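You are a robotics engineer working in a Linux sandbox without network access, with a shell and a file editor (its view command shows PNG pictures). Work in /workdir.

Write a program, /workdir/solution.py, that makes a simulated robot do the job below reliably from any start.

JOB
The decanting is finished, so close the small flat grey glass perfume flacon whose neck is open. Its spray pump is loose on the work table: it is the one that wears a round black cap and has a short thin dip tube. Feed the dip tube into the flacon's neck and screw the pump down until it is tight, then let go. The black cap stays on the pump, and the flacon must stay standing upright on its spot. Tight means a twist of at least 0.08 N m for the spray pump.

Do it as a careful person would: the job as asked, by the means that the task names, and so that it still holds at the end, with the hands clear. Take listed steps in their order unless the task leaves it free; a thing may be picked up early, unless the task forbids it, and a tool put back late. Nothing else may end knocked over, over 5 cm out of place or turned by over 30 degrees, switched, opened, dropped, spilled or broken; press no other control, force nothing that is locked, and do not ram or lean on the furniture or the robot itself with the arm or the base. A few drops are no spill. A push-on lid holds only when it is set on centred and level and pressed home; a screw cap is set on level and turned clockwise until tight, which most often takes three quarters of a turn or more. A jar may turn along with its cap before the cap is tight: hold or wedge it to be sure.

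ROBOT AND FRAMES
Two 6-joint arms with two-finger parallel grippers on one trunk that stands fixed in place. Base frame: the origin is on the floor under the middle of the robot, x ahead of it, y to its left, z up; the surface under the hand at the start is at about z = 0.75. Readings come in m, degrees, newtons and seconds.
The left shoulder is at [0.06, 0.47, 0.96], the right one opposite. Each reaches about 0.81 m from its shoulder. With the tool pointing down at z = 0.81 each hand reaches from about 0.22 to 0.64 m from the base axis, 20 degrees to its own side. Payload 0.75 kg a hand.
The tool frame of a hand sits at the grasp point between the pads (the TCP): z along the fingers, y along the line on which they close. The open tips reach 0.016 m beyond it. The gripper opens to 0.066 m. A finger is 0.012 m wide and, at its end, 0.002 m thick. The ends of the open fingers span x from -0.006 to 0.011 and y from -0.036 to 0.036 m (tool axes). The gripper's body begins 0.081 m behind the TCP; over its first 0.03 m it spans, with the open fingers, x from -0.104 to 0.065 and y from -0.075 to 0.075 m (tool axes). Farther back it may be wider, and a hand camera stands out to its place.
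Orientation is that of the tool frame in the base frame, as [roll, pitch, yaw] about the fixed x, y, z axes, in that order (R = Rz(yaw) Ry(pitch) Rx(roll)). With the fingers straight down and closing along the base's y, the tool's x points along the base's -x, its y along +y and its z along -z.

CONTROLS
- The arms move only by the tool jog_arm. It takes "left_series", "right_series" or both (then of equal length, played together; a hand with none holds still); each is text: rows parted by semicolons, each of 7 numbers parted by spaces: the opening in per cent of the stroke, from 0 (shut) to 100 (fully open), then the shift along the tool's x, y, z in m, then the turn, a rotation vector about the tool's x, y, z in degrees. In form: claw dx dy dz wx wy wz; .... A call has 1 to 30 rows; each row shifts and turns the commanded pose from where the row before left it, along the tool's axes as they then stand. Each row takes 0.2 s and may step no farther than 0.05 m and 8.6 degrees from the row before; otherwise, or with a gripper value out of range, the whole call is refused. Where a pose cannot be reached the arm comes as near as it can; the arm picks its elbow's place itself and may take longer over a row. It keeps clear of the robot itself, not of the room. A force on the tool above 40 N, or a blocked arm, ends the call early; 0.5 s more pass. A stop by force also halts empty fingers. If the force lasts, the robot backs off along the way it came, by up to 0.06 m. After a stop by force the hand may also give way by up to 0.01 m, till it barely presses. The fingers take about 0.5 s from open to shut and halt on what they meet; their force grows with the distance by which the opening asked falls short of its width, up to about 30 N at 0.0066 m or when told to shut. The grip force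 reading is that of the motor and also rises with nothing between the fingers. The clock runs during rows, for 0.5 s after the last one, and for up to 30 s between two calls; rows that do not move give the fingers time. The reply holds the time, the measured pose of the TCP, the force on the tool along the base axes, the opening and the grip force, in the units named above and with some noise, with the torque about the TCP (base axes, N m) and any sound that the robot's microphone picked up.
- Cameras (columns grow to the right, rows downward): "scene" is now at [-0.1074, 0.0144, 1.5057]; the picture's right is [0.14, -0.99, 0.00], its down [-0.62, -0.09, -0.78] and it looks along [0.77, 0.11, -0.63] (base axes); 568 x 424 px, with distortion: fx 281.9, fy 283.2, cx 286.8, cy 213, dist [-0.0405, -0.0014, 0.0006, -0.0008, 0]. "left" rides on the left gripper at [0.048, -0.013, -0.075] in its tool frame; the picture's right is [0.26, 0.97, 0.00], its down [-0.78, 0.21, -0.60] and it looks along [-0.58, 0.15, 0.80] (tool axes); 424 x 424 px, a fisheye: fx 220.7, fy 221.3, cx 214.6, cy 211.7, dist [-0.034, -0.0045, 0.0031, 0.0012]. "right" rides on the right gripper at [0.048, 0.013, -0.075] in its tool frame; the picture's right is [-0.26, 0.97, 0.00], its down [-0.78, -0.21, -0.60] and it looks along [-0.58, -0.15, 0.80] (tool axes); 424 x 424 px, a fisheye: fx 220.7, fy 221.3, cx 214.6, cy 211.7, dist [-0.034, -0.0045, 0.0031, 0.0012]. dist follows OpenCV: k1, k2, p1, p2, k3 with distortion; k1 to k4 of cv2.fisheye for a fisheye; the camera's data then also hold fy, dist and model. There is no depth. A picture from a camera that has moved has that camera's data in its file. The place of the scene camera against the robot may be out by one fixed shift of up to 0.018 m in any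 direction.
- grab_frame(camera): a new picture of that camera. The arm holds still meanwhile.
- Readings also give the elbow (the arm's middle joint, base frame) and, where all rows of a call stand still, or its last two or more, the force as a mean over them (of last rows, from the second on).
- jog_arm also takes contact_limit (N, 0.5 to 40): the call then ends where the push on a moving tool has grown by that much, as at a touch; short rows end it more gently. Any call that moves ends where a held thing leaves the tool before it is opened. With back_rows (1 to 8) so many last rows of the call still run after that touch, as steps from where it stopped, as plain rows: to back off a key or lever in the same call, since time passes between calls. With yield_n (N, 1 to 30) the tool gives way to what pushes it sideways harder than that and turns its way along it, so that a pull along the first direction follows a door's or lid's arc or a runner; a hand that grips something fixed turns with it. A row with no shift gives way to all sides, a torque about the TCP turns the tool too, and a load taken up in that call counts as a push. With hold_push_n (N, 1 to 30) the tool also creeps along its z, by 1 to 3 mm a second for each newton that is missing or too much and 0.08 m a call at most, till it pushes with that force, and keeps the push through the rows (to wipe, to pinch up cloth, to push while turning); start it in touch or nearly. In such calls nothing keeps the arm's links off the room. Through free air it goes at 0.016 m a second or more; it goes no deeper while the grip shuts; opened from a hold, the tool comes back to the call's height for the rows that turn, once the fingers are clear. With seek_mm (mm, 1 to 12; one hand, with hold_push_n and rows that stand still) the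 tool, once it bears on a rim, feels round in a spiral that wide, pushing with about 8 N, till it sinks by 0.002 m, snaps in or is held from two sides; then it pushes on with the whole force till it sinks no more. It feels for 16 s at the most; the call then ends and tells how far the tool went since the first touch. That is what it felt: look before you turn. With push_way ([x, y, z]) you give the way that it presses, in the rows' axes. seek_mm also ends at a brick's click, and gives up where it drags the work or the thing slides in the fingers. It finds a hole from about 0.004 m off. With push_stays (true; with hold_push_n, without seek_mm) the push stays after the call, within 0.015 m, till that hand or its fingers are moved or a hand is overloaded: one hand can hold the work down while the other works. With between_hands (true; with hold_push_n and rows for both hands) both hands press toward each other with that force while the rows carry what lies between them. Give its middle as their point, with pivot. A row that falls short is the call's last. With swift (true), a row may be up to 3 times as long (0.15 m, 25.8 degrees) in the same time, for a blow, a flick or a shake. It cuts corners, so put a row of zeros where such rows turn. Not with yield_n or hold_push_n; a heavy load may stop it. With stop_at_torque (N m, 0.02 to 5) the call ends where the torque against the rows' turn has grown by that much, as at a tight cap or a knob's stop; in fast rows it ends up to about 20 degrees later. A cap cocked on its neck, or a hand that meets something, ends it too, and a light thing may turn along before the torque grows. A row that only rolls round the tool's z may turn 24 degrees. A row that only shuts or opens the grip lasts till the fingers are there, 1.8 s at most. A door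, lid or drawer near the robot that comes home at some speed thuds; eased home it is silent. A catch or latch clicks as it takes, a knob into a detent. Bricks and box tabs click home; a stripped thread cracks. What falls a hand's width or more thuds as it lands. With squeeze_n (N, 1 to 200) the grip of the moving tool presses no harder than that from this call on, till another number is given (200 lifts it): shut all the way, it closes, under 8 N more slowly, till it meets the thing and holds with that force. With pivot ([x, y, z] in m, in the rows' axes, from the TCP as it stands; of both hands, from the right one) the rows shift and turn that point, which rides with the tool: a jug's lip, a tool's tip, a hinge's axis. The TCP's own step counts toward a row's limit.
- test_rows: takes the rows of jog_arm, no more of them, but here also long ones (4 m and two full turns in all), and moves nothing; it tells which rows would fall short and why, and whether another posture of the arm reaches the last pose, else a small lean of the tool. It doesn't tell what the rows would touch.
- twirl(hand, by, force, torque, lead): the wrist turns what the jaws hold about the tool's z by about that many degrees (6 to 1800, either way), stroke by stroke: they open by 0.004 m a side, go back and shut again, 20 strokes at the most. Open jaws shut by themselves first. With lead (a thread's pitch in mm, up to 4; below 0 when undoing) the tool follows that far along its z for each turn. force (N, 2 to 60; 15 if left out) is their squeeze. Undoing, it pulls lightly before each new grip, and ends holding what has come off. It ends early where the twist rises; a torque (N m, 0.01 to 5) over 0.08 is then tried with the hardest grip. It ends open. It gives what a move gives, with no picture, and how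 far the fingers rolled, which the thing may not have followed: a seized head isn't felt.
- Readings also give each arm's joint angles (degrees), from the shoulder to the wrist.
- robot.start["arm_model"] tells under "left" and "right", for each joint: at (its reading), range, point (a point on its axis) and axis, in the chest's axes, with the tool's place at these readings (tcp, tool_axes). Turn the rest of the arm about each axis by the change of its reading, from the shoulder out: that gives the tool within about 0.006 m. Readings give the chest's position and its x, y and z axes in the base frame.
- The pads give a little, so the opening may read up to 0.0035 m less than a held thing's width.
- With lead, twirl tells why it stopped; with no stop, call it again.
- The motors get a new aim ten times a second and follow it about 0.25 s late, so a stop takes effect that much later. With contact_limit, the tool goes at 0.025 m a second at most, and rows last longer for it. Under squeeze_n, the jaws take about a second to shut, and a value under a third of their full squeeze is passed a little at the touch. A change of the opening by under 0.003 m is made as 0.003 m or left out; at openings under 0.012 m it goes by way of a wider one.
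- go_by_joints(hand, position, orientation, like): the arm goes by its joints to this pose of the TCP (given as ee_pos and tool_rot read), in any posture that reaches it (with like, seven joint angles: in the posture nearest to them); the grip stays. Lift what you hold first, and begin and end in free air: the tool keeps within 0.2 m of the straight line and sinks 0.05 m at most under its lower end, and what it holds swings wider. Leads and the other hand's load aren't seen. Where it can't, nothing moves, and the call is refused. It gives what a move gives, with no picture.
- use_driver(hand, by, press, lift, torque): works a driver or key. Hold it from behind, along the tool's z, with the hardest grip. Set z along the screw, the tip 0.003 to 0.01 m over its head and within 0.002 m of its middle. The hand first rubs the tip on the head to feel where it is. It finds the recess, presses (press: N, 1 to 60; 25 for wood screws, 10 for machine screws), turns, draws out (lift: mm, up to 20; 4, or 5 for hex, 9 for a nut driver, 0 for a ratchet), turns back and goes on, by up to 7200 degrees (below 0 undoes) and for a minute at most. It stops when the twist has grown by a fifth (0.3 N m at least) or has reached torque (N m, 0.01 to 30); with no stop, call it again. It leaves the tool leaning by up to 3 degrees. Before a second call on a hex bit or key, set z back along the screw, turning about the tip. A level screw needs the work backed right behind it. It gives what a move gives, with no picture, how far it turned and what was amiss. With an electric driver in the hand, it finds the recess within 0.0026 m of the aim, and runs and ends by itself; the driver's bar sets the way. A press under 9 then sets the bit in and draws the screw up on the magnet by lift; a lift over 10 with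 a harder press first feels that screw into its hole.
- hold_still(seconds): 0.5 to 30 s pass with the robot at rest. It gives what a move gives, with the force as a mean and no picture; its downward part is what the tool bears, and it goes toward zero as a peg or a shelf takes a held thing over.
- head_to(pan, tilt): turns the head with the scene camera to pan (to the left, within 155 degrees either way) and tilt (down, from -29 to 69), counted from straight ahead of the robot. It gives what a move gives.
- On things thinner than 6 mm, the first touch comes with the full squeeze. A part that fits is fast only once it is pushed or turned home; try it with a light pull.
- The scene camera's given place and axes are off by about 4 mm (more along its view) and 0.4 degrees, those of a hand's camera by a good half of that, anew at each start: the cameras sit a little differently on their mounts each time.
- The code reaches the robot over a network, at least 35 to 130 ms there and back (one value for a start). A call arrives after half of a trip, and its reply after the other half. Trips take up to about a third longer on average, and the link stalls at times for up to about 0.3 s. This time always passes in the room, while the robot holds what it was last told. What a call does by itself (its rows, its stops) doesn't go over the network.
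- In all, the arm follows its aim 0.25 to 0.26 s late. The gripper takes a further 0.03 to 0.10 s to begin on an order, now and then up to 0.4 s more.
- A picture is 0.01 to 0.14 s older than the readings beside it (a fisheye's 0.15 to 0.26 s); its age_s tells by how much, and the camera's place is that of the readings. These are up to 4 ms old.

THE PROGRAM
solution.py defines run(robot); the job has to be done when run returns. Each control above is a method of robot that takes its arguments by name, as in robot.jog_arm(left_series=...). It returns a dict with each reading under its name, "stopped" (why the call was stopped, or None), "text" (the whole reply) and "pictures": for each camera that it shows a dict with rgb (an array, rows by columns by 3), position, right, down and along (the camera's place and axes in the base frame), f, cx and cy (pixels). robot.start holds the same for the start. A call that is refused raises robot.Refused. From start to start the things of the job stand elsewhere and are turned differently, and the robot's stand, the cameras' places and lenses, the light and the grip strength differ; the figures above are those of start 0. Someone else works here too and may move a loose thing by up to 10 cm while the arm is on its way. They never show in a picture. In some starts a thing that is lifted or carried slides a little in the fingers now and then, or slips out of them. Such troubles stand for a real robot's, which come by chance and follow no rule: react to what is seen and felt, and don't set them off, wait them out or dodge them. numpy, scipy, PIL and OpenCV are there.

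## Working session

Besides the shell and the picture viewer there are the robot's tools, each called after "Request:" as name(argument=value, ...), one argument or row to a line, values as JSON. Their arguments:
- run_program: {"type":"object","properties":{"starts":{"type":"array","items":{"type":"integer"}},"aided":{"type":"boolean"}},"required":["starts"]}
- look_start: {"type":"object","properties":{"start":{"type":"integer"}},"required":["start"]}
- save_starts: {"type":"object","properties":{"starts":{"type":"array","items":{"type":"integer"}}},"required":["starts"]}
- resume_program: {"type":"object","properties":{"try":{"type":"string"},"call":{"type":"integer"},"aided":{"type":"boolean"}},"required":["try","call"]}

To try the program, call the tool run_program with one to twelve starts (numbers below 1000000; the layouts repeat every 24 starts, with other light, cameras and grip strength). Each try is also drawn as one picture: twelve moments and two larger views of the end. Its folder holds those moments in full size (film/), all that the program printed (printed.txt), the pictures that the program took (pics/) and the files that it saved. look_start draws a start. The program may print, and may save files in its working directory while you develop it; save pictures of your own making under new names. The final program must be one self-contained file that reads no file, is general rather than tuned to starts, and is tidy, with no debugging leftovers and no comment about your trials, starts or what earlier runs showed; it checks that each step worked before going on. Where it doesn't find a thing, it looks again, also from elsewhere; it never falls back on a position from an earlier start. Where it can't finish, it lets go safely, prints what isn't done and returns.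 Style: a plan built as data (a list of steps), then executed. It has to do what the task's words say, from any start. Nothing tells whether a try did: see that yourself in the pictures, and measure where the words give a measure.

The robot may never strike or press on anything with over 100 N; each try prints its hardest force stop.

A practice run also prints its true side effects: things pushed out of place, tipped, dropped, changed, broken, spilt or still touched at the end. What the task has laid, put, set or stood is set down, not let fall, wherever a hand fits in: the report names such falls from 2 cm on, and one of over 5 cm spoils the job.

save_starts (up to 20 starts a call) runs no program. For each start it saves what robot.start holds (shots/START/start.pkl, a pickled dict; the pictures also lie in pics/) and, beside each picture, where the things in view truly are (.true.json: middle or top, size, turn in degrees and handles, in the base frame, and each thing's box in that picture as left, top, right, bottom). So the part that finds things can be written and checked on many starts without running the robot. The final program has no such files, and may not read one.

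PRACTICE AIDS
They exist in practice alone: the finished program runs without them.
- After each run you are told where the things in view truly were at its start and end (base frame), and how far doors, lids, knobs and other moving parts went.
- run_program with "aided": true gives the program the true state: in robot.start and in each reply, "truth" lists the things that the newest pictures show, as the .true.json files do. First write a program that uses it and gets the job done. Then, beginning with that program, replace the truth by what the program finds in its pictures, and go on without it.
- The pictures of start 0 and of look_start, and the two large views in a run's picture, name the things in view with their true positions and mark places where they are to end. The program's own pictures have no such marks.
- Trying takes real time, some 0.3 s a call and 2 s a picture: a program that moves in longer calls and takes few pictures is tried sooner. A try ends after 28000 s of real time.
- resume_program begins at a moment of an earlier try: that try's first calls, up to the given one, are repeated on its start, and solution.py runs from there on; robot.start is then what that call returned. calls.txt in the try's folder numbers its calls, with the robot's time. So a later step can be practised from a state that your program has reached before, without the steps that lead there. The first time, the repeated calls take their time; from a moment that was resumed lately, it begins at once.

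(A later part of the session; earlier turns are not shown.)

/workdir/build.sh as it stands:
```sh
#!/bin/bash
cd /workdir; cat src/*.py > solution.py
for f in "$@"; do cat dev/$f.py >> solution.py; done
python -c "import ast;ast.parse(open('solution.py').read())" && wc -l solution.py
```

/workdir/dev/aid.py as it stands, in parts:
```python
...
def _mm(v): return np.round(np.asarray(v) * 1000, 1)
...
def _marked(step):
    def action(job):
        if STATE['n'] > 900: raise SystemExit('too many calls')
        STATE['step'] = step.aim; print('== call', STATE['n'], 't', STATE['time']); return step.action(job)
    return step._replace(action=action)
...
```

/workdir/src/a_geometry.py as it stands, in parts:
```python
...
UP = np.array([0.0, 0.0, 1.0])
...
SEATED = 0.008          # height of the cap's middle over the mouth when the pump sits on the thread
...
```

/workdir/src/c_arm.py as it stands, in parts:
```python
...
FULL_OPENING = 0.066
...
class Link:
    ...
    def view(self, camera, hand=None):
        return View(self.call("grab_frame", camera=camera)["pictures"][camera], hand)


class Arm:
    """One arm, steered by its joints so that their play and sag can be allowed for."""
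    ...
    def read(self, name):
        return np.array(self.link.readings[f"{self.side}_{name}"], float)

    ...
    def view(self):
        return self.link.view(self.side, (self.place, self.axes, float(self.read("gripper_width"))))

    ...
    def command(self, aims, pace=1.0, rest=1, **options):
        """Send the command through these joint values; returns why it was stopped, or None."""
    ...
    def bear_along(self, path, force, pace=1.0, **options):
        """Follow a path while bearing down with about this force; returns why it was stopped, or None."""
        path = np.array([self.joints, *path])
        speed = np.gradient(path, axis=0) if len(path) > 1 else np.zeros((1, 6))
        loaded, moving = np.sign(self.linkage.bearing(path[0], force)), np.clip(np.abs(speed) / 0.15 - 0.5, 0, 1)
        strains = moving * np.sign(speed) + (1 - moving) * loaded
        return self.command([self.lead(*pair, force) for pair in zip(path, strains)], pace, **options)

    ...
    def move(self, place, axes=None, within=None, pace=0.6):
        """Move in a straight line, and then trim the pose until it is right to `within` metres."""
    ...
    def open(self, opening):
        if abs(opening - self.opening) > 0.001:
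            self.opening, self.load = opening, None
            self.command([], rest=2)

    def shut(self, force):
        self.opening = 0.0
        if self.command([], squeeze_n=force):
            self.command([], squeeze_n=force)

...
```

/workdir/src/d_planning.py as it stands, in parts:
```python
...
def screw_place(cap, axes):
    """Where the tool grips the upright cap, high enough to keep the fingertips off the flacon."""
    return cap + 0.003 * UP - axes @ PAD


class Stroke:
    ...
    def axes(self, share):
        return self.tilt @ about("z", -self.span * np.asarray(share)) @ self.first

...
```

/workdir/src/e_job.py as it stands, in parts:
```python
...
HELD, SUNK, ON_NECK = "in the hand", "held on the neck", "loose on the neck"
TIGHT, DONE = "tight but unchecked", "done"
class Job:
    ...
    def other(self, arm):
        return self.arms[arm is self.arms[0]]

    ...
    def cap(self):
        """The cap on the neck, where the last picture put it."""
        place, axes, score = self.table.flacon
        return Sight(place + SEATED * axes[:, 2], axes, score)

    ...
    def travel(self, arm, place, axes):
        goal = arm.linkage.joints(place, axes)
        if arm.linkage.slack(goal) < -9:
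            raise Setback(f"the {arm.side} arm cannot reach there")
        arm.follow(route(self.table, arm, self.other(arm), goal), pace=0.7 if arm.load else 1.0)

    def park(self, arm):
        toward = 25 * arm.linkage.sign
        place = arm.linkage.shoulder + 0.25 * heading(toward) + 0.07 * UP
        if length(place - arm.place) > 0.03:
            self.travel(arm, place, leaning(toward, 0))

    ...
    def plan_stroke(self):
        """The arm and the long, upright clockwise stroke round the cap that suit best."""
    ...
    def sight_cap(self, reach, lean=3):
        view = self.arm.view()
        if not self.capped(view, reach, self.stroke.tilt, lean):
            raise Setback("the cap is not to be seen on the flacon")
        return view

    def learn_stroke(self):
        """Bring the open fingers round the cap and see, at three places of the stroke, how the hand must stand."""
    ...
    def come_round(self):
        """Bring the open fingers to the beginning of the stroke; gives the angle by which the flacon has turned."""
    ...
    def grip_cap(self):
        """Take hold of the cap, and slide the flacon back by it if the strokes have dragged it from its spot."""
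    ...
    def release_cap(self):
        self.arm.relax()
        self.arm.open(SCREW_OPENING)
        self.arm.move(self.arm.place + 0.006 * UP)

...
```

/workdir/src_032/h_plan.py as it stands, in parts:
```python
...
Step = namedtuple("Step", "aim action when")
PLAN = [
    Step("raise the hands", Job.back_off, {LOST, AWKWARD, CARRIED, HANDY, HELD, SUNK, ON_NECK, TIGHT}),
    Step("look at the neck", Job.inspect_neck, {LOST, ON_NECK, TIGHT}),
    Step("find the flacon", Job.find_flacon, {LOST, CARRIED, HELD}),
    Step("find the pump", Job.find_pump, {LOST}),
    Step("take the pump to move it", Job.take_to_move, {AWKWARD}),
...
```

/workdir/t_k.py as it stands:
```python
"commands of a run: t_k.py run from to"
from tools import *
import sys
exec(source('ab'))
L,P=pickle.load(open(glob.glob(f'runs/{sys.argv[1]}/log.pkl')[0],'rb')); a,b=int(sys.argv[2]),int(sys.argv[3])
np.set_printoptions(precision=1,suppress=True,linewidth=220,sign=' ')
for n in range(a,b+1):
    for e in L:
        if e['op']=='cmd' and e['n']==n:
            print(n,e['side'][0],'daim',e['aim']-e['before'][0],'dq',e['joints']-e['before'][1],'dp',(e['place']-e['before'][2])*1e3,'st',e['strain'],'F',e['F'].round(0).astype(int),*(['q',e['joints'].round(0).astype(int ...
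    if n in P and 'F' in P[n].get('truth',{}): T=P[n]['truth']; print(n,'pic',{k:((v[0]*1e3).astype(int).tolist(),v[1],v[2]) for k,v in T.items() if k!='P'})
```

```bash
cd /workdir; sed -n 1,400p src/b_vision.py | grep -n -E "slab|ring\(" | head -20; cat t_z.py; grep -n "TEST\|^  \[" runs/046*/debug.txt | sed -n 1,40p | cut -c1-60 | paste - - | cut -c1-130
```

```text
5:CAP_SHAPE = np.vstack([ring(CAP_RADIUS, -CAP_HALF), ring(CAP_RADIUS, CAP_HALF - 0.0005)])
6:PUMP_SHAPE = np.vstack([CAP_SHAPE, ring(0.001, TUBE_END, 6)])
7:BODY_SHAPE = np.vstack([slab(FLACON_HALF_WIDTH, FLACON_HALF_DEPTH, 0.003, 0.001 - FLACON_HEIGHT),
8:                        slab(FLACON_HALF_WIDTH, FLACON_HALF_DEPTH, 0.003, -0.0115),
9:                        slab(0.0235, 0.009, 0.0025, -0.0075)])
10:NECK_SHAPE = np.vstack([ring(0.0048, 0), ring(0.0048, -0.007)])
309:    marks = [height * share(view, view.wood, spot + ring(1.5 * size, 0, 48)[None]) ** 2
"zoom on the true cap: t_z.py run:n1,n2 [half]"
from tools import *
import sys
exec(source('ab'))
ims=[]; half=0.05; N=300
for a in sys.argv[1:]:
    if ':' not in a: half=float(a); continue
    run,k=a.split(':'); L,P=pickle.load(open(f'runs/{run}/log.pkl','rb'))
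    for n in map(int,k.split(',')):
        v=View(P[n],P[n].get('hand')); T=P[n]['truth']; Pc=(T.get('C') or T['F'])[0]-0.015*UP
        al=unit(Pc-v.eye); r=unit(np.cross(al,UP)); d=np.cross(al,r); gg=np.linspace(-half,half,N)
        im=cv2.remap(v.picture['rgb'],np.float32(v.project(Pc+gg[None,:,None]*r+gg[:,None,None]*d)),None,cv2.INTER_CUBIC)
        ims.append(label(np.uint8(255*(im/255.)**0.6),'%s %d %s z%.0f'%(run,n,P[n]['cam'][0],T['C'][0][2]*1e3 if 'C' in T else 0)))
mont(ims,min(4,len(ims)),1)
9:  [4 t=243] right C[282 -74 810] y-93 t0 F[282 -74 776] y-	16:  [6 t=246] right C[282 -74 810] y-93 t0 F[282 -74 776] y
21:  [10 t=250] right C[282 -74 810] y-93 t0 F[282 -74 776] 	26:  [14 t=254] right C[282 -74 810] y-93 t0 F[282 -74 776] 
34:  [20 t=259] right C[282 -73 811] y-93 t1 F[282 -74 776] 	35:TEST gripped tool [279.1 -73.8 821.5] [-2. -5.  0.] [ 0.0
37:  [22 t=260] right C[282 -74 810] y-90 t0 F[282 -74 776] 	38:TEST pushed 8 tool [278.9 -74.3 820.1] [ 2.  2. 16.] [-0.
40:  [24 t=262] right C[291 -85 810] y-90 t0 F[291 -85 776] 	41:TEST dragged 0 tool [288.6 -85.7 820.4] [ 4. 15.  4.] [-0
44:  [27 t=264] right C[290 -89 819] y-90 t1 F[290 -90 785] 	45:TEST lifted tool [286.6 -89.6 829.7] [  1.   1. -10.] [ 0
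49:  [34 t=270] right C[290 -89 810] y-89 t1 F[289 -90 776] 	50:TEST pushed 8 tool [286.6 -89.7 819.4] [ 1.  2. 17.] [-0.
52:  [36 t=272] right C[282 -79 810] y-89 t1 F[282 -80 776] 	53:TEST dragged 180 tool [278.2 -79.7 818.8] [ -2. -14.  13.
56:  [39 t=274] right C[281 -82 818] y-89 t2 F[281 -83 784] 	57:TEST lifted tool [277.3 -81.7 827. ] [ -1.   1. -10.] [ 0
61:  [51 t=285] right C[281 -81 810] y-88 t1 F[281 -81 776] 	62:TEST pushed 8 tool [277.4 -80.8 810.3] [ 2.  1. 18.] [ 0.
64:  [53 t=287] right C[292 -68 811] y-87 t2 F[292 -69 776] 	65:TEST dragged 90 tool [288.5 -68.2 810.4] [-11. -15.  16.]
68:  [56 t=288] right C[292 -70 817] y-87 t2 F[291 -72 783] 	69:TEST lifted tool [287.1 -70.  817.1] [ 1.  0. -9.] [ 0.27
73:  [63 t=295] right C[292 -70 810] y-87 t1 F[292 -70 776] 	74:TEST pushed 8 tool [287.9 -69.6 810.3] [ 6. 10. 20.] [-0.
76:  [65 t=296] right C[278 -83 810] y-87 t0 F[278 -83 776] 	77:TEST dragged 270 tool [274.3 -83.1 810.5] [11. 15.  3.] [
80:  [68 t=299] right C[277 -86 818] y-87 t1 F[277 -86 783] 	81:TEST lifted tool [273.1 -85.5 817.6] [ 4.  7. -8.] [-0.15
85:  [75 t=305] right C[279 -84 810] y-86 t0 F[278 -84 776] 	86:TEST pushed 12 tool [274.7 -83.9 810.2] [ 3.  6. 22.] [-0
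88:  [77 t=306] right C[288 -96 810] y-86 t0 F[287 -96 776] 	89:TEST dragged 0 tool [283.6 -95.6 810.4] [ 3. 16.  6.] [-0
92:  [80 t=308] right C[287 -99 817] y-86 t1 F[ 287 -100  78	93:TEST lifted tool [282.9 -98.9 816.7] [ -0.   0. -10.] [ 0
97:  [86 t=314] right C[288 -97 810] y-86 t0 F[288 -97 776] 	98:TEST pushed 12 tool [284.2 -97.2 810.2] [ 2.  3. 22.] [-0
100:  [88 t=315] right C[282 -88 810] y-86 t0 F[282 -88 776]	101:TEST dragged 180 tool [277.8 -88.1 810.2] [ -1. -16.  18
```

```bash
cd /workdir; export OMP_NUM_THREADS=1; python t_z.py 046_start50:20,36,51,53,63,77 0.05; python t_k.py 046_start50 39 51
```

```text
39 pic {'F': ([281, -83, 784], -41.0, 2), 'C': ([281, -82, 818], -89.0, 2)}
40 r daim [-0.   3.2  0.7  0.1 -0.6  0.3] dq [-0.1  0.8  0.   0.3 -0.4  0.1] dp [-0.4 -0.4 -6.1] st [-0.6  0.4  1.2  0.4 -1.2  0.6] F [ 0  2  4]
41 r daim [ 0.3  0.6  0.4 -0.5 -1.  -0.3] dq [ 0.1  0.2  0.  -0.4 -0.4  0. ] dp [ 0.9  0.3 -2.1] st [ 0.8  0.8  2.   0.2 -3.8 -1.1] F [  4   5  14]
42 r daim [-0.   0.3  0.2  0.3 -0.5  0. ] dq [ 0.  -0.   0.3 -0.1 -0.6  0.1] dp [ 0.   0.2 -1.3] st [ 0.5  1.1  1.8  2.1 -3.4 -1.5] F [  3   3  17]
43 r daim [-0.   0.3  0.1  0.2 -0.3 -0.1] dq [-0.1  0.   0.4  0.2 -0.6 -0.1] dp [-0.2 -0.3 -1.8] st [ 0.7  1.4  1.1  2.2 -2.  -1.7] F [  2   2  17]
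44 r daim [ 0.   0.5 -0.9  0.1 -0.1 -0. ] dq [ 0.   0.4 -0.4  0.   0.  -0.4] dp [ 0.8  1.5 -1.5] st [ 0.8  1.4 -0.1  2.6 -2.4  0.2] F [ -8 -15  14]
45 r daim [ 0.   0.3  0.6  0.  -0.1  0.5] dq [ 0.   0.1  0.3  0.2 -0.4  0.5] dp [-1.1 -0.5 -1.8] st [ 0.8  1.6  0.6  1.9 -1.3  0.1] F [ 1 -4 17]
46 r daim [-0.   0.4 -0.  -0.7 -0.1 -0.3] dq [ 0.   0.3 -0.1 -0.1 -0.   0. ] dp [-0.1 -0.2 -1.8] st [ 0.6  1.7  0.7 -1.1 -1.4 -1.4] F [-2 -3 16]
47 r daim [-0.   0.3  0.1 -0.1 -0.3 -0.1] dq [ 0.   0.  -0.  -0.1 -0.2 -0.1] dp [ 0.5  0.5 -0.2] st [ 0.4  2.   1.  -1.  -1.7 -1.2] F [  1   2  24]
48 r daim [-0.   0.3  0.1 -0.  -0.1 -0. ] dq [ 0.1 -0.   0.1 -0.3 -0.1  0. ] dp [-0.2 -0.1 -0.1] st [-0.5  2.3  1.1  0.5 -1.8 -1.2] F [-1 -2 24]
49 r daim [ 0.  -2.6 -0.2  0.   0.2  0.1] dq [ 0.  -0.1  0.   0.  -0.   0. ] dp [ 0.   0.1  0.4] st [-0.6  0.1  0.6  0.5 -0.6 -0.6] F [ 4  6  5]
50 r daim [ 0.1  1.7  0.4  0.1 -0.1  0.1] dq [ 0.  -0.1  0.2 -0.1 -0.3  0.1] dp [-0.1 -0.2 -0.4] st [-0.2  1.6  1.1  1.5  0.2 -0.5] F [  2   1  18]
51 pic {'F': ([281, -81, 776], -40.0, 1), 'C': ([281, -81, 810], -88.0, 1)}
```

View /workdir/m.png

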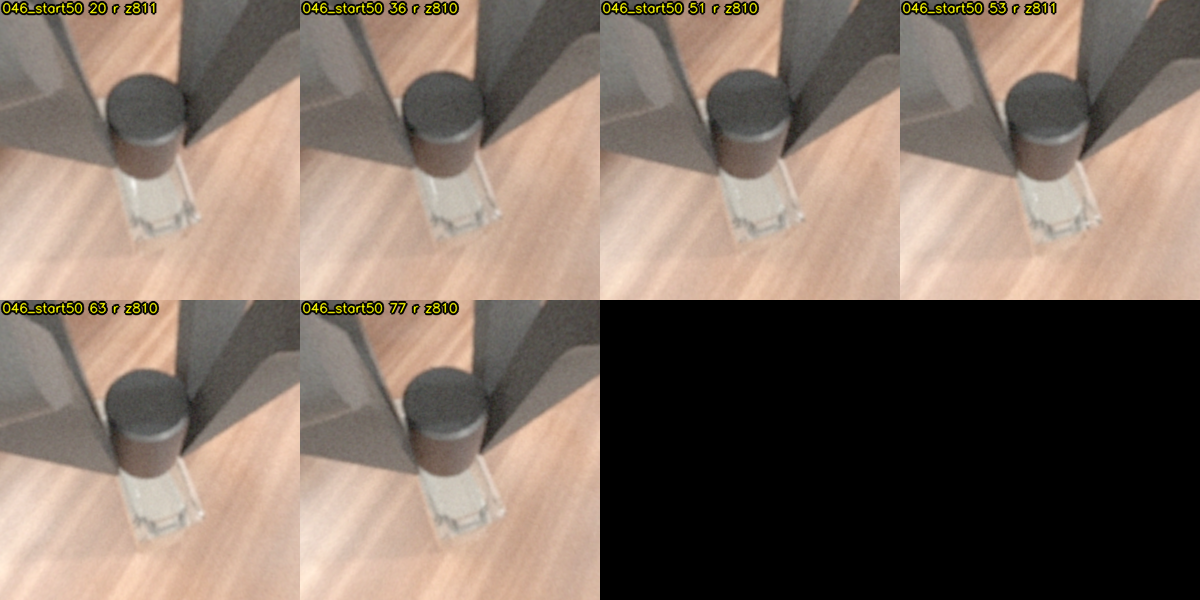

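```bash
cd /workdir; cat dev/exp7.py | head -20; cat > dev/exp10.py <<'EOF'

def tz(job, n=4):
    arm = job.arm; T = [arm.read('ft_torque')[2]]
    for _ in range(n): arm.command([], rest=2); T.append(arm.read('ft_torque')[2])
    return np.round(T, 2)
def peek(job, what):
    F = job.arm.read('ft_force'); T = tz(job)
    job.arm.view(); t = STATE['truth']
    print('TEST', what, 'z %.1f' % _mm(job.arm.place)[2], F.round(0), 'Tz', T, '%.3f' % T.mean(), 'grip %.1f' % job.arm.read('grip_force'), ' '.join('%s%s y%.0f t%.0f' % (k, _mm(v[0]).astype(int), v[1], v[2]) for k, v in sorted(t.items())))
    return t
def roll(arm, degrees, **options):
    aim = arm.aim - np.eye(6)[5] * degrees * arm.linkage.sign * -1
    return arm.command([aim], **options)
def approach(self):
    arm, stroke = self.arm, self.stroke = self.plan_stroke()
    self.park(self.other(arm)); arm.open(FULL_OPENING); axes = stroke.axes(0.0)
    self.travel(arm, screw_place(self.mouth + SEATED * UP, axes) - 0.07 * axes[:, 2], axes)
    for reach, back in ((0.03, 0.03), (0.008, 0.005), (0.008, 0.002)):
        self.sight_cap(reach); arm.move(screw_place(self.cap.place, axes) - back * axes[:, 2], axes, 0.002)
    for share in (0, 0.5, 1): stroke.caps[float(share)] = self.cap.place
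def test(job):
    job.learn_stroke(); arm = job.arm; job.state = DONE
    arm.shut = lambda f: Arm.shut(arm, 200)
    roll(arm, 20); peek(job, 'free cw'); roll(arm, -20); peek(job, 'free ccw')
    for P in (5, 5, 8, 8, 3):
        job.grip_cap(); peek(job, 'gripped')
        arm.bear_along([], P); peek(job, 'pushed %d' % P)
        for _ in range(3):
            roll(arm, 30); peek(job, 'rolled')
        job.release_cap(); job.come_round()
PLAN[:] = [s if s.aim != 'bring the fingers round the cap' else _marked(Step('test', test, {ON_NECK})) for s in PLAN]
ROUNDS = 1
EOF
./build.sh aid exp10
```

```text
def peek(job, what):
    job.other(job.arm).view(); job.arm.view(); t = STATE['truth']
    print('TEST', what, 'tool', _mm(job.arm.place), job.arm.read('ft_force').round(0), {k: (_mm(v[0]).astype(int).tolist(), v[1], v[2]) for k, v in t.items()})
def torque_test(job):
    arm = job.arm; job.grip_cap(); peek(job, 'gripped'); start = arm.place
    for h in (0.004, 0.008, 0.014):
        arm.move(start + h * UP); peek(job, 'lifted')
    arm.lower(0.02); peek(job, 'down'); job.release_cap(); job.come_round(); peek(job, 'released')
    for _ in range(4):
        job.twist(150, 18, 14); job.come_round(); peek(job, 'twisted')
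    job.state = DONE
PLAN[:] = [s if s.aim != 'screw the pump down' else _marked(Step('test', torque_test, {ON_NECK})) for s in PLAN]
1705 solution.py
```

Request:
resume_program(
  try="033_start50",
  call=184,
  aided=true,
)

```text
start 50: the program ran to its end; ended at 475 s after 242 calls; force stops 0; side effects: none; picture: runs/047_start50/film.png
truly, at the start (base frame, m): small perfume flacon middle [0.291, -0.074, 0.776], turned -40.0 degrees; toner cap middle [0.601, -0.264, 0.918], turned 178.0 degrees; toner bottle middle [0.601, -0.264, 0.835], turned 178.0 degrees; flacon cap middle [0.579, -0.179, 0.764], turned 93.0 degrees; sample cap middle [0.633, -0.239, 0.815], turned 90.0 degrees; white-capped sample tube middle [0.633, -0.239, 0.781], turned 90.0 degrees; spray pump middle [0.451, 0.031, 0.76], turned -114.0 degrees; flacon cap middle [0.583, -0.071, 0.764], turned 84.0 degrees; round flacon cap middle [0.474, 0.02, 0.76], turned -114.0 degrees; green perfume flacon middle [0.631, -0.176, 0.764], turned 93.0 degrees; test tube middle [0.598, 0.092, 0.832], turned 90.0 degrees; test tube middle [0.6, 0.117, 0.832], turned 90.0 degrees; test tube middle [0.596, 0.067, 0.832], turned 90.0 degrees; test tube middle [0.602, 0.142, 0.832], turned 90.0 degrees; test tube middle [0.603, 0.167, 0.832], turned 90.0 degrees; black perfume flacon middle [0.636, -0.077, 0.764], turned 84.0 degrees
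truly, at the end (base frame, m): small perfume flacon middle [0.279, -0.073, 0.776], turned -60.0 degrees; round flacon cap middle [0.279, -0.073, 0.809], turned -172.0 degrees; flacon cap middle [0.583, -0.071, 0.764], turned 84.0 degrees; large storage basket middle [0.476, 0.482, 0.83], turned 89.0 degrees; flacon cap middle [0.579, -0.179, 0.764], turned 93.0 degrees; test tube middle [0.596, 0.067, 0.832], turned 90.0 degrees; white wiping cloth middle [0.475, 0.42, 0.754], its own corners [[0.538, 0.364, 0.754], [0.52, 0.492, 0.754], [0.411, 0.477, 0.754], [0.429, 0.348, 0.755]], 100% lying open; test tube middle [0.598, 0.092, 0.832], turned 90.0 degrees; black perfume flacon middle [0.636, -0.077, 0.764], turned 84.0 degrees; test tube middle [0.6, 0.117, 0.832], turned 90.0 degrees; dropper cap middle [0.647, 0.0, 0.806], turned 125.0 degrees; toner bottle middle [0.601, -0.264, 0.835], turned 178.0 degrees; dropper bottle middle [0.647, 0.0, 0.785], turned 125.0 degrees; green perfume flacon middle [0.631, -0.176, 0.764], turned 93.0 degrees; test tube rack middle [0.613, 0.104, 0.786], turned 86.0 degrees; test tube middle [0.602, 0.142, 0.832], turned 90.0 degrees
done: the pump is tight on the flacon
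```

```bash
cd /workdir; grep -h -E "TEST|setback|Error" runs/047*/debug.txt | cut -c6-170 | tr -s ' '
```

```text
free cw z 817.4 [-5. -8. 2.] Tz [ 0.04 -0.01 -0.02 -0.04 0. ] -0.006 grip 0.1 C[282 -74 810] y-93 t0 F[282 -74 776] y-42 t0
free ccw z 816.8 [1. 0. 3.] Tz [0. 0.01 0. 0.03 0.01] 0.010 grip 0.0 C[282 -74 810] y-93 t0 F[282 -74 776] y-42 t0
gripped z 818.2 [3. 5. 3.] Tz [0.04 0.03 0.06 0.01 0.02] 0.032 grip 20.2 C[282 -73 810] y-93 t0 F[282 -73 776] y-42 t0
pushed 5 z 816.8 [ 6. 8. 14.] Tz [ 0.03 -0.01 0.04 -0.01 0.01] 0.012 grip 20.6 C[282 -74 810] y-90 t0 F[282 -74 776] y-42 t0
rolled z 816.3 [ 4. 5. 12.] Tz [0.01 0.02 0.01 0.06 0. ] 0.020 grip 20.6 C[280 -76 810] y-119 t1 F[281 -75 776] y-42 t1
rolled z 815.9 [ 2. 4. 12.] Tz [0.03 0.07 0.06 0.05 0.04] 0.050 grip 20.0 C[280 -76 810] y-149 t1 F[280 -76 776] y-42 t1
rolled z 815.7 [-0. -4. 11.] Tz [0. 0.07 0.03 0.04 0.05] 0.038 grip 19.8 C[279 -76 810] y-179 t1 F[280 -76 776] y-42 t0
gripped z 819.5 [-4. -6. 0.] Tz [-0.04 -0.03 0.01 0.01 -0.03] -0.016 grip 20.4 C[281 -75 810] y-179 t1 F[280 -75 776] y-42 t1
pushed 5 z 817.6 [-3. -1. 11.] Tz [-0.03 -0.03 -0.03 -0.05 -0.03] -0.034 grip 19.7 C[280 -76 810] y-178 t0 F[280 -76 776] y-42 t0
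rolled z 816.8 [ 3. 4. 13.] Tz [0.02 0.1 0.16 0.07 0.11] 0.092 grip 19.6 C[280 -76 809] y152 t0 F[280 -76 776] y-42 t0
rolled z 816.7 [ 2. -0. 11.] Tz [0.02 0.06 0.07 0.04 0.07] 0.052 grip 19.8 C[279 -77 809] y122 t0 F[279 -77 776] y-43 t0
rolled z 816.5 [ 2. 2. 12.] Tz [0.06 0.07 0.13 0.11 0.11] 0.096 grip 20.0 C[279 -77 809] y93 t0 F[279 -77 776] y-43 t0
gripped z 818.9 [-3. -6. 1.] Tz [-0.02 0.02 0.01 -0.03 0.02] 0.000 grip 19.8 C[280 -75 810] y93 t2 F[280 -76 776] y-43 t2
pushed 8 z 815.8 [-2. -3. 17.] Tz [ 0.03 0.03 0.02 0.01 -0.02] 0.014 grip 20.1 C[279 -76 809] y93 t0 F[279 -76 776] y-43 t0
rolled z 814.8 [ 4. 5. 16.] Tz [0.1 0.14 0.14 0.11 0.11] 0.120 grip 20.2 C[279 -76 809] y63 t0 F[279 -76 776] y-43 t0
rolled z 814.3 [ 6. 9. 13.] Tz [0.08 0.09 0.11 0.14 0.13] 0.110 grip 19.5 C[278 -77 809] y33 t0 F[279 -77 776] y-43 t0
rolled z 813.9 [ 1. -2. 13.] Tz [0.2 0.2 0.17 0.18 0.17] 0.184 grip 20.0 C[278 -77 809] y4 t0 F[278 -77 776] y-45 t0
gripped z 818.3 [2. 3. 4.] Tz [0.03 0.03 0.06 0.03 0.04] 0.038 grip 19.9 C[280 -76 809] y4 t2 F[279 -76 776] y-45 t2
pushed 8 z 816.0 [ 1. 1. 18.] Tz [0.03 0.03 0.05 0. 0.05] 0.032 grip 19.7 C[279 -76 809] y4 t0 F[279 -76 776] y-45 t0
rolled z 815.2 [ 1. 0. 15.] Tz [0.06 0.11 0.08 0.12 0.08] 0.090 grip 19.6 C[279 -77 809] y-24 t0 F[279 -77 776] y-47 t0
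rolled z 814.0 [ 1. -0. 14.] Tz [0.13 0.16 0.17 0.15 0.16] 0.154 grip 20.2 C[278 -77 809] y-54 t0 F[278 -77 776] y-48 t0
rolled z 812.9 [ 6. 6. 15.] Tz [0.1 0.15 0.18 0.16 0.16] 0.150 grip 20.1 C[277 -78 809] y-83 t0 F[277 -78 776] y-51 t0
gripped z 818.6 [ -9. -15. 11.] Tz [0. 0. 0.02 0.03 0. ] 0.010 grip 19.8 C[282 -71 809] y-84 t1 F[281 -71 776] y-52 t1
pushed 3 z 818.0 [-6. -8. 14.] Tz [ 0.08 0. 0.03 0.01 -0.01] 0.022 grip 19.8 C[281 -71 809] y-84 t0 F[281 -71 776] y-52 t0
rolled z 817.9 [ 1. 2. 13.] Tz [0.2 0.18 0.18 0.1 0.16] 0.164 grip 19.2 C[281 -71 809] y-113 t0 F[281 -71 776] y-54 t0
rolled z 817.0 [ 4. 6. 13.] Tz [0.16 0.04 0.05 0.03 0.08] 0.072 grip 20.0 C[280 -72 809] y-143 t0 F[280 -72 776] y-56 t0
rolled z 817.2 [-1. -5. 10.] Tz [0.15 0.18 0.15 0.15 0.17] 0.160 grip 19.4 C[279 -73 809] y-172 t0 F[279 -73 776] y-60 t0
```

```bash
cd /workdir; cat src/b_vision.py
```

```text
# ---------------------------------------------------------------- vision

CAP_SHAPE = np.vstack([ring(CAP_RADIUS, -CAP_HALF), ring(CAP_RADIUS, CAP_HALF - 0.0005)])
PUMP_SHAPE = np.vstack([CAP_SHAPE, ring(0.001, TUBE_END, 6)])
BODY_SHAPE = np.vstack([slab(FLACON_HALF_WIDTH, FLACON_HALF_DEPTH, 0.003, 0.001 - FLACON_HEIGHT),
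                        slab(FLACON_HALF_WIDTH, FLACON_HALF_DEPTH, 0.003, -0.0115),
                        slab(0.0235, 0.009, 0.0025, -0.0075)])
NECK_SHAPE = np.vstack([ring(0.0048, 0), ring(0.0048, -0.007)])

# How glass looks across its outline: stations in mm, from the inside outward, and what each step from one to the
# next counts if it begins greyer than the last station, grows brighter, changes its tint or changes its brightness.
Profile = namedtuple("Profile", "shape count stations weights")
BODY = Profile(BODY_SHAPE, 64, [-3.5, -1.8, -0.6, 0.6, 1.8, 3.2, 5.5],
               [[0.13, 0.17, 0.10, -0.07, -0.19, -0.21],
                [-0.06, 0.09, 0.04, 0.04, -0.01, 0.03],
                [0.02, 0.15, 0.34, 0.17, -0.06, -0.29],
                [0.03, 0.05, 0.17, 0.11, -0.13, -0.17]])
NECK = Profile(NECK_SHAPE, 32, [-2.0, -0.8, 0.8, 2.0, 3.5],
               [[0.11, 0.03, -0.04, -0.02],
                [-0.05, 0.26, 0.18, -0.13],
                [-0.06, 0.14, 0.14, -0.03],
                [-0.11, 0.14, 0.18, -0.11]])
LAYERS = {"red": (1, 0, 0), "blue": (0, 0, 1), "light": (0.33, 0.34, 0.33),
          "pale": (-1, 0, 1), "grey": (-2, 2.6, -0.6)}
MAP_STEP = 0.002

Sight = namedtuple("Sight", "place axes score")
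NOTHING = Sight(np.array([0.4, 0.0, TABLE]), np.eye(3), 0.0)


def ranked(sights):
    return sorted([*sights, NOTHING], key=lambda sight: -sight.score)


class View:
    """One picture, the camera that took it and, for a hand's camera, that hand's pose and opening."""

    def __init__(self, picture, hand=None):
        self.picture, self.hand = picture, hand
        self.eye = np.array(picture["position"], float)
        u, _, v = np.linalg.svd(np.column_stack([picture[k] for k in ("right", "down", "along")]))
        self.axes = u @ v
        self.layers = {}
        tints, light = self.layer("grey", 1.5), self.layer("light", 1.5)
        wooden = (tints < -0.2) & (tints > -0.9) & (light > 4)
        self.wood_tint, self.wood_light = (np.median(tints[wooden]), np.median(light[wooden])) if wooden.any() else (-0.4, 4.8)

    def pixel_at(self, point):
        """The size of a pixel, in metres, at a point."""
        return length(point - self.eye) / self.picture["f"]

    def at_height(self, sight, z):
        """A sighting slid along its line of sight to a known height."""
        ray = sight.place - self.eye
        return sight._replace(place=self.eye + ray * (z - self.eye[2]) / ray[2])

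    def project(self, points):
        x, y, z = np.moveaxis((points - self.eye) @ self.axes, -1, 0)
        p, k = self.picture, self.picture["dist"]
        if p["model"] == "fisheye":
            r = np.hypot(x, y) + 1e-12
            t = np.arctan2(r, z)
            gain = t * np.polyval([k[3], k[2], k[1], k[0], 1], t * t) / r
            u, v = x * gain, y * gain
        else:
            x, y = x / z, y / z
            r2 = x * x + y * y
            gain = np.polyval([k[4], k[1], k[0], 1], r2)
            u = x * gain + 2 * k[2] * x * y + k[3] * (r2 + 2 * x * x)
            v = y * gain + 2 * k[3] * x * y + k[2] * (r2 + 2 * y * y)
        return np.stack([u * p["f"] + p["cx"], v * p["fy"] + p["cy"]], -1)

    def shows(self, points):
        """Whether the lines of sight to these points lie in the picture and pass the hand's own fingers."""
        pixels, size = self.project(points), np.array(self.picture["rgb"].shape[1::-1])
        shown = ((pixels > 3) & (pixels < size - 4)).all(-1)
        if self.hand:
            place, axes, opening = self.hand
            shown &= length(pixels - [self.picture["cx"], self.picture["cy"]]) < 1.02 * self.picture["f"]
            eye, rays = (self.eye - place) @ axes, (points - self.eye) @ axes
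            for face in (0.012, 0.007, 0.002, -0.003, -0.008):
                hit = eye + rays * (face - eye[0]) / np.minimum(rays[..., :1], -1e-6)
                shown &= (hit[..., 2] > 0.019) | ((np.abs(hit[..., 1]) < opening / 2 - 0.001) & (hit[..., 2] > -0.055))
        return shown

    def layer(self, name, blur):
        """One mix of the logarithms of the colours."""
        if (name, blur) not in self.layers:
            logs = np.log(cv2.GaussianBlur(np.float32(self.picture["rgb"]), (0, 0), blur) + 10)
            self.layers[name, blur] = logs @ np.float32(LAYERS[name])
        return self.layers[name, blur]

    def at(self, name, blur, pixels):
        return cv2.remap(self.layer(name, blur), np.float32(pixels), None,
                         cv2.INTER_LINEAR, borderMode=cv2.BORDER_REPLICATE)

    def greyness(self, blur, pixels):
        """About 0 on the table's wood, 1 on what is black, grey or white, and -1 on what is red."""
        return np.clip(1.25 * (1 - self.at("grey", blur, pixels) / self.wood_tint), -1, 1)

    def wood(self, pixels):
        return np.clip(4 * (0.85 - np.abs(self.greyness(1.0, pixels))), 0, 1)

    def glass(self, pixels, wood=0.0, full=1.0):
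        """From 0 on wood of the given greyness to 1 on what is greyer by `full` without being dark."""
        bright = np.clip(4 * (self.at("light", 1.0, pixels) - self.wood_light + 0.75), 0, 1)
        return np.clip((self.greyness(1.0, pixels) - wood) / full, 0, 1) * bright

    def across(self, points, normals, places, axes):
        """Pixels of a model's points for many poses, their normals in the picture, and weights for their mean."""
        pixels = self.project(places[:, None] + points @ axes.transpose(0, 2, 1))
        steps = self.project(places[0] + (points + 1e-4 * normals) @ axes[0].T) - pixels[0]
        shown = self.shows(places[0] + (points + 0.001 * normals) @ axes[0].T)
        return pixels, unit(steps), shown / max(shown.sum(), 0.7 * len(shown))


def outline(shape, eye, count):
    """Points and outward normals on the silhouette of a convex shape."""
    centre = shape.mean(0)
    seen = (shape - eye) @ frame(centre - eye, np.array([0.31, 0.52, 0.79]))
    flat = seen[:, :2] / seen[:, 2:]
    first = cv2.convexHull(np.float32(flat), returnPoints=False).ravel()
    second = np.roll(first, -1)
    run = np.r_[0, np.cumsum(length(flat[second] - flat[first]))]
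    where = np.interp((np.arange(count) + 0.5) / count * run[-1], run, np.arange(len(run)))
    a, b = shape[first[where.astype(int)]], shape[second[where.astype(int)]]
    points = a + (b - a) * (where % 1)[:, None]
    normals = unit(np.cross(b - a, points - eye))
    return points, normals * np.sign(((points - centre) * normals).sum(1, keepdims=True))


def cap_score(view, places, axes, width):
    """How much darker the picture is on the cap's wall than beside it; the glossy top may have any shade."""
    def steps(points, normals):
        pixels, normals, weights = view.across(points, normals, places, axes)
        outer, inner = pixels + normals * width, pixels - normals * width
        red, blue = (view.at(name, 0.6 * width, outer) - view.at(name, 0.6 * width, inner) for name in ("red", "blue"))
        return red, np.maximum(np.abs(red), np.abs(red - blue)), weights

    eye = (view.eye - places[0]) @ axes[0]
    points, normals = outline(CAP_SHAPE, eye, 64)
    darker, other, weights = steps(points, normals)
    on_top = (points[:, 2] < 1e-6 - CAP_HALF) & (eye[2] < -CAP_HALF)
    marks = np.where(on_top, 0.75 * np.tanh(other / 0.5), np.tanh(darker / 0.5))
    if on_top.any():
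        near = points[on_top] * [-1, -1, 1]
        facing = near[:, :2] @ eye[:2] > CAP_RADIUS ** 2
        marks[:, on_top] += 0.6 * facing * np.tanh(steps(near, normals[on_top])[0] / 0.5)
    return marks @ weights


def tube_ridge(view, places, axes, width, stations):
    """How much whiter the picture is on the pump's axis than beside it, at these stations."""
    eye = (view.eye - places[0]) @ axes[0]
    pixels, normals, _ = view.across(np.outer(stations, UP), unit(np.cross(UP, eye)), places, axes)
    aside = normals * (width + 0.0012 / view.pixel_at(places[0]))
    ridge = 0
    for name in ("blue", "pale"):
        on, left, right = (view.at(name, 0.6 * width, pixels + s) for s in (0, aside, -aside))
        ridge = ridge + on - np.maximum(left, right)
    return ridge


def pump_score(view, places, axes, width, shown=TUBE_END):
    """A black cap with a white tube, of which so much, counted from the cap's middle, is in the open."""
    score = cap_score(view, places, axes, width)
    stations = np.linspace(HOUSING_END - 0.002, TUBE_END - 0.002, 14)
    if shown > stations[1]:
        ridge = tube_ridge(view, places, axes, width, stations[stations < shown])
        score = score + 0.6 * np.tanh(ridge / 0.3).mean(1)
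    if shown >= TUBE_END:
        ends = tube_ridge(view, places, axes, width, TUBE_END + width * view.pixel_at(places[0]) * np.array([-1, 1, 2]))
        score = score + 0.15 * np.tanh((ends[:, 0] - np.maximum(ends[:, 1:].max(1), 0)) / 0.6)
    return score


def glass_score(view, places, axes, width):
    """How well the flacon's silhouette parts grey glass from brown wood of a like brightness."""
    eye = (view.eye - places[0]) @ axes[0]
    pixels, normals, weights = view.across(*outline(BODY_SHAPE, eye, 96), places, axes)
    blur = 0.6 * width
    outer, inner = pixels + normals * width, pixels - normals * width
    grey = view.greyness(blur, inner) - np.maximum(view.greyness(blur, outer), -0.15)
    step = np.abs(view.at("light", blur, inner) - view.at("light", blur, outer))
    return (np.tanh(grey / 0.5) * np.clip(2 - step / 0.5, 0, 1)) @ weights


def profile_score(profile, view, places, axes, width):
    """How well a close picture follows the profile of a glass part's outline."""
    eye, scale = (view.eye - places[0]) @ axes[0], max(1.0, width / 1.5)
    pixels, normals, weights = view.across(*outline(profile.shape, eye, profile.count), places, axes)
    stations = np.array(profile.stations) * 0.001 * scale / view.pixel_at(places[0] + profile.shape.mean(0))
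    pixels = np.float32(pixels)[:, :, None] + np.float32(normals[:, None] * stations[:, None])
    grey, light = (view.at(name, blur * scale, pixels.reshape(len(places), -1, 2)).reshape(pixels.shape[:3])
                   for name, blur in (("grey", 1.0), ("light", 0.7)))
    tint = grey / np.float32(view.wood_tint)
    outer = np.minimum(tint[..., -1:], 1.12)
    greyer = np.tanh((outer - tint[..., :-1]) / (0.45 * np.maximum(outer, 0.35))) * np.clip(outer / 0.2, 0, 1)
    brighter = np.tanh(np.diff(light) / 0.12)
    marks = np.concatenate([greyer, brighter, np.tanh(np.abs(np.diff(tint)) / 0.2), np.abs(brighter)], -1)
    return marks @ np.float32(profile.weights).ravel() @ weights


def body_score(view, places, axes, width):
    return profile_score(BODY, view, places, axes, width)


def open_score(view, places, axes, width):
    """The flacon with its bare neck."""
    return body_score(view, places, axes, width) + profile_score(NECK, view, places, axes, width)


def capped_score(view, places, axes, width):
    """A cap that stands on the neck of a flacon."""
    return cap_score(view, places + SEATED * axes[..., 2], axes * [1, -1, -1], width)


def closed_score(view, places, axes, width):
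    return capped_score(view, places, axes, width) + body_score(view, places, axes, width)


def mark(score, view, place, axes, width=1.5):
    return float(score(view, place[None], axes[None], width)[0])


def fit(score, view, guess, moves, doubt, widths, count):
    """Refine a pose by cross-entropy search, judging edges over so many pixels in each round.

    Each row of `moves` is a shift and a turn that span the search at first; `doubt` tells for
    each of them how many times as far the guess may plausibly be off."""
    random = np.random.default_rng(0)
    mean, cover = np.zeros(6), np.eye(6)
    for width in widths:
        tries = mean + random.standard_normal((count, 6)) @ np.linalg.cholesky(cover + 1e-9 * np.eye(6)).T
        tries[0] = mean
        shifts, turns = np.hsplit(tries @ moves, 2)
        marks = score(view, guess.place + shifts, turn(turns) @ guess.axes, width)
        marks = marks - 0.004 * ((tries / doubt) ** 2).sum(1)
        best = tries[np.argsort(-marks)[:count // 10]] - mean
        mean, cover = mean + best.mean(0), 0.3 * cover + 0.7 * best.T @ best / len(best)
    place, axes = guess.place + mean @ moves[:, :3], turn(mean @ moves[:, 3:]) @ guess.axes
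    return Sight(place, axes, mark(score, view, place, axes, widths[-1]))


def refine(score, view, guess, shift, lean, spin=0.0, depth=0.0, pitch=0.0):
    """Fit a thing that is known to about `shift` metres across the line of sight and `depth` along it.

    In degrees, it may `lean` sideways, `pitch` toward the camera and `spin` about the vertical."""
    across, upward, along = frame(guess.place - view.eye, UP).T
    moves = block_diag([shift * across, shift * upward, depth * along],
                       [lean * np.cross(across, UP), pitch * across, spin * UP])
    first = max(1.5, 0.8 * shift / view.pixel_at(guess.place))
    widths = np.round(2 * np.geomspace(first, 1.5, 4)) / 2
    return fit(score, view, guess, moves, 1, [*np.repeat(widths, 3), 1.5, 1.5], 240)


def track(score, view, before, play):
    """A thing within `play` metres of where it was before, unless it has plainly shifted."""
    same, shifted = refine(score, view, before, play, 1000 * play, 1000 * play), refine(score, view, before, 0.003, 3, 3)
    return shifted if shifted.score > same.score + 0.1 else same


def offsets(reach, step=0.0028):
    """A grid of offsets within a circle, the nearest first."""
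    grid = choices(*[np.arange(-(reach // step), reach // step + 1) * step] * 2).T
    return grid[np.argsort(length(grid))][:np.sum(length(grid) <= reach)]


def scan(score, view, places, axes):
    """The best of these places for a thing that is turned this way, judged roughly."""
    width = max(1.0, round(0.005 / view.pixel_at(places[0])) / 2)
    marks = score(view, places, np.broadcast_to(axes, (len(places), 3, 3)), width)
    return Sight(places[np.argmax(marks)], axes, marks.max())


def seek(score, view, guess, reach, turns):
    """Fit a thing that may be `reach` off across the line of sight, and turned by any of these rotation vectors."""
    places = guess.place + offsets(reach) @ frame(guess.place - view.eye, UP).T[:2]
    starts = [scan(score, view, places, axes) for axes in turn(turns) @ guess.axes]
    return ranked(refine(score, view, start, 0.003, 2, spin=3, depth=0.004, pitch=2)
                  for start in [guess, *ranked(starts)[:min(3, len(starts))]])[0]


def table_map(centre, half, z):
    x, y = (np.arange(c - h, c + h, MAP_STEP) for c, h in zip(centre, np.broadcast_to(half, 2)))
    return np.stack([*np.meshgrid(x, y, indexing="ij"), np.full((len(x), len(y)), z)], -1)


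def disc(radius):
    return cv2.getStructuringElement(cv2.MORPH_ELLIPSE, (2 * int(radius / MAP_STEP) + 1,) * 2)


def share(view, measure, points):
    """The mean of a measure over those of the points that the picture shows."""
    shown = view.shows(points)
    return float((measure(view.project(points)) * shown).sum() / max(shown.sum(), 0.6 * shown.size))


def blobs(view, grid, values, size):
    """Places of a map where a patch stands out from the bare wood round it, the plainest first."""
    shown = view.shows(grid)
    values = np.where(shown, values, np.median(values[shown]) if shown.any() else 0)
    values = cv2.GaussianBlur(np.float32(values), (0, 0), 0.003 / MAP_STEP)
    stands = cv2.morphologyEx(values, cv2.MORPH_TOPHAT, disc(size))
    stands = cv2.GaussianBlur(stands, (0, 0), 0.3 * size / MAP_STEP)
    peaks = (stands == cv2.dilate(stands, disc(0.6 * size))) & (stands > 0.05)
    marks = [height * share(view, view.wood, spot + ring(1.5 * size, 0, 48)[None]) ** 2
             for spot, height in zip(grid[peaks], stands[peaks])]
    return grid[peaks][np.argsort(marks)[::-1][:5]]


def search(score, shape, view, spots, poses):
    """Fits of a thing that rests on bare wood at one of the spots, turned like one of the poses."""
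    found, sag = [], 0.006 if view.hand else 0.001
    for spot in spots:
        pixel = view.pixel_at(spot)
        widths = [max(1.0, round(2 * w / pixel) / 2) for w in (0.0025, 0.0016, 0.001)]
        starts = ranked(scan(score, view, spot + offsets(0.015) @ np.eye(3)[:2], axes) for axes in poses)
        sight = ranked(fit(score, view, start, np.diag([0.002, 0.002, sag, 0, 0, 5]), [4, 4, 1, 1, 1, 4],
                           np.repeat(widths, 3), 120) for start in starts[:3])[0]
        points, normals = outline(shape, (view.eye - sight.place) @ sight.axes, 48)
        around = sight.place + (points + max(0.006, 3.5 * pixel) * normals)[None] @ sight.axes.T
        found.append(sight._replace(score=sight.score * min(1, 1.3 * share(view, view.wood, around)) ** 2))
    return found


def search_pump(view, centre, half):
    """Sightings of the lying pump within a window on the table, the best first."""
    grid = table_map(centre, half, TABLE + CAP_RADIUS)
    spots = blobs(view, grid, -view.at("red", 0.6, view.project(grid)), 0.02)
    poses = [frame(heading(a), UP) for a in np.arange(0, 360, 7.5)]
    return ranked(view.at_height(sight, TABLE + CAP_RADIUS) for sight in search(pump_score, PUMP_SHAPE, view, spots, poses))


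def search_flacon(view, centre, half):
    """Sightings of the standing flacon within a window on the table, the best first."""
    grid = table_map(centre, np.add(half, 0.03), TABLE + FLACON_HEIGHT / 2)
    spots = blobs(view, grid, view.glass(view.project(grid)), 0.035) + UP * FLACON_HEIGHT / 2
    poses = about("z", range(0, 180, 12))
    found = []
    for sight in search(glass_score, BODY_SHAPE, view, spots, poses):
        points, _ = outline(BODY_SHAPE, (view.eye - sight.place) @ sight.axes, 48)
        rings = points.mean(0) + (points - points.mean(0)) * np.array([1.3, 0.3, 0.6, 0.8])[:, None, None]
        rings = sight.place + rings @ sight.axes.T
        wood = max(0, np.percentile(view.greyness(1.0, view.project(rings[:1])), 35))
        glassy = share(view, partial(view.glass, wood=wood, full=0.35), rings[1:])
        whole = min(1, 1.3 * view.shows(rings).mean())
        found.append(sight._replace(score=sight.score * min(1, 1.1 * glassy) ** 3 * whole ** 2))
    return ranked(view.at_height(sight, TABLE + FLACON_HEIGHT) for sight in found)
```

```bash
cd /workdir; sed -n '330,520p' runs/036_start50/debug.txt | grep -v "search" | cut -c1-140 | head -90
```

```text
      seek closed 0.94 moved [  1.5 -13.9  -4.7] err [ 0.7 -9.  -6. ] ax [0.01 0.04 1.  ]
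      closed 0.98 moved [ 0.9 -1.8 -2.5] err [  1.6 -10.8  -8.5] ax [0.01 0.02 1.  ] yaw 58
    capped False cap 0.18 body 0.01
find the flacon
== call 243 t 677.3
  [246 t=683] scene C[288 -91 810] y152 t0 F[288 -91 776] y174 t0
  [248 t=686] right C[288 -91 810] y152 t0 F[288 -91 776] y174 t0
  [250 t=690] right F[288 -91 776] y174 t0
  [252 t=693] right C[288 -91 810] y152 t0 F[288 -91 776] y174 t0
  [255 t=700] left C[288 -91 810] y152 t0 F[288 -91 776] y174 t0
  [258 t=705] right C[288 -91 810] y152 t0 F[288 -91 776] y174 t0
  [260 t=710] right C[288 -91 810] y152 t0 F[288 -91 776] y174 t0
  [263 t=719] left F[288 -91 776] y174 t0
  [266 t=725] right C[288 -91 810] y152 t0 F[288 -91 776] y174 t0
setback: the flacon is not to be seen on the table
raise the hands
== call 266 t 725.1
look at the neck
== call 266 t 725.1
  [269 t=732] left C[288 -91 810] y152 t0 F[288 -91 776] y174 t0
      seek closed 0.97 moved [  1.8 -14.4  -5.2] err [ 0.9 -9.6 -6.5] ax [0.02 0.03 1.  ]
      closed 0.99 moved [ 0.6 -0.9 -1.7] err [  1.5 -10.5  -8.2] ax [ 0.02 -0.01  1.  ] yaw 56
    capped False cap 0.16 body 0.03
find the flacon
== call 269 t 732.2
  [272 t=738] scene C[288 -91 810] y152 t0 F[288 -91 776] y174 t0
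  [274 t=741] right C[288 -91 810] y152 t0 F[288 -91 776] y174 t0
  [277 t=748] left F[288 -91 776] y174 t0
  [279 t=752] left C[288 -91 810] y152 t0 F[288 -91 776] y174 t0
  [281 t=755] left C[288 -91 810] y152 t0 F[288 -91 776] y174 t0
  [284 t=762] right C[288 -91 810] y152 t0 F[288 -91 776] y174 t0
  [286 t=767] right C[288 -91 810] y152 t0 F[288 -91 776] y174 t0
  [289 t=775] left F[288 -91 776] y174 t0
  [292 t=782] right C[288 -91 810] y152 t0 F[288 -91 776] y174 t0
setback: the flacon is not to be seen on the table
raise the hands
== call 292 t 781.7
look at the neck
== call 292 t 781.7
  [295 t=789] left C[288 -91 810] y152 t0 F[288 -91 776] y174 t0
      seek closed 0.95 moved [  1.8 -13.9  -5.4] err [ 1.  -9.  -6.7] ax [0.   0.01 1.  ]
      closed 0.97 moved [ 1.4 -2.5 -3. ] err [  2.3 -11.5  -9.7] ax [-0. -0.  1.] yaw 59
    capped False cap 0.18 body -0.04
find the flacon
== call 295 t 788.8
  [298 t=794] scene C[288 -91 810] y152 t0 F[288 -91 776] y174 t0
  [300 t=798] right C[288 -91 810] y152 t0 F[288 -91 776] y174 t0
find the pump
== call 300 t 797.8
      seek closed 1.11 moved [-0.5 -0.8 -0.4] err [-6.8 -1.9 -0.4] ax [-0.02 -0.04  1.  ]
      closed 1.11 moved [-0.  -0.   0.1] err [-6.8 -1.9 -0.3] ax [-0.02 -0.04  1.  ] yaw -0
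    capped True cap 0.50 body 0.61
bring the fingers round the cap
== call 300 t 797.8
    plan_stroke ('right', 120, array([-0., -0., -1.]), array([ 0.91,  0.42, -0.  ]))
  [302 t=803] right C[288 -91 810] y152 t0 F[288 -91 776] y174 t0
      seek closed 0.93 moved [ 1.8  4.9 -2. ] err [-5.   3.  -2.3] ax [ 0.02 -0.07  1.  ]
      closed 0.93 moved [-0.   0.1 -0.2] err [-5.   3.  -2.6] ax [ 0.02 -0.08  1.  ] yaw -1
    capped True cap 0.45 body 0.48
    move right to [282.3 -88.  849.4] miss [1.1 3.9 6.7] F [ 1.  2. 34.] call 307
  [308 t=809] right C[288 -91 810] y152 t0 F[288 -91 776] y174 t0
      seek closed 1.03 moved [ 1.7 -1.4  0.9] err [-3.3  1.6 -1.7] ax [ 0.03 -0.07  1.  ]
      closed 1.04 moved [ 0.1 -0.1  0.4] err [-3.2  1.5 -1.3] ax [ 0.03 -0.07  1.  ] yaw -2
    capped True cap 0.46 body 0.57
  [309] stop stopped in row 5 (right hand): the force on the tool passed its limit at 44 N (the readings are from after the stop); the comma
setback: the right arm was stopped: stopped in row 5 (right hand): the force on the tool passed its limit at 44 N (the readings are from aft
raise the hands
== call 309 t 811.1
    move right to [289.1 -79.8 885. ] miss [-0.5 -2.  -0.8] F [ 0.  0. -8.] call 310
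look at the neck
== call 310 t 812.5
  [312 t=815] right C[288 -91 810] y152 t0 F[288 -91 776] y174 t0
      seek closed 1.10 moved [3.4 0.6 3.2] err [0.2 2.  1.9] ax [ 0.01 -0.04  1.  ]
      closed 1.10 moved [-0.1 -0.4  0.8] err [0.2 1.6 2.7] ax [ 0.02 -0.06  1.  ] yaw -1
    capped True cap 0.57 body 0.53
bring the fingers round the cap
== call 312 t 815.1
    plan_stroke ('right', 120, array([-0., -0., -1.]), array([ 0.91,  0.42, -0.  ]))
  [314 t=818] right C[288 -91 810] y152 t0 F[288 -91 776] y174 t0
      seek closed 0.93 moved [-5.4  1.9 -4.6] err [-5.3  3.6 -1.9] ax [ 0.03 -0.07  1.  ]
      closed 0.93 moved [-0.3  0.2 -0.9] err [-5.6  3.8 -2.9] ax [ 0.02 -0.06  1.  ] yaw -2
    capped True cap 0.43 body 0.49
    move right to [281.8 -87.2 849.1] miss [3.1 3.1 5.5] F [ 6. 11. 31.] call 319
  [320 t=824] right C[288 -91 810] y152 t0 F[288 -91 776] y174 t0
      seek closed 1.02 moved [ 2.3 -2.2  0.6] err [-3.2  1.6 -2.2] ax [ 0.03 -0.07  1.  ]
      closed 1.02 moved [-0.   0.  -0.3] err [-3.3  1.6 -2.5] ax [ 0.02 -0.08  1.  ] yaw -3
    capped True cap 0.46 body 0.57
  [321] stop stopped in row 4 (right hand): the force on the tool passed its limit at 46 N (the readings are from after the stop); the comma
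setback: the right arm was stopped: stopped in row 4 (right hand): the force on the tool passed its limit at 46 N (the readings are from aft
raise the hands
```

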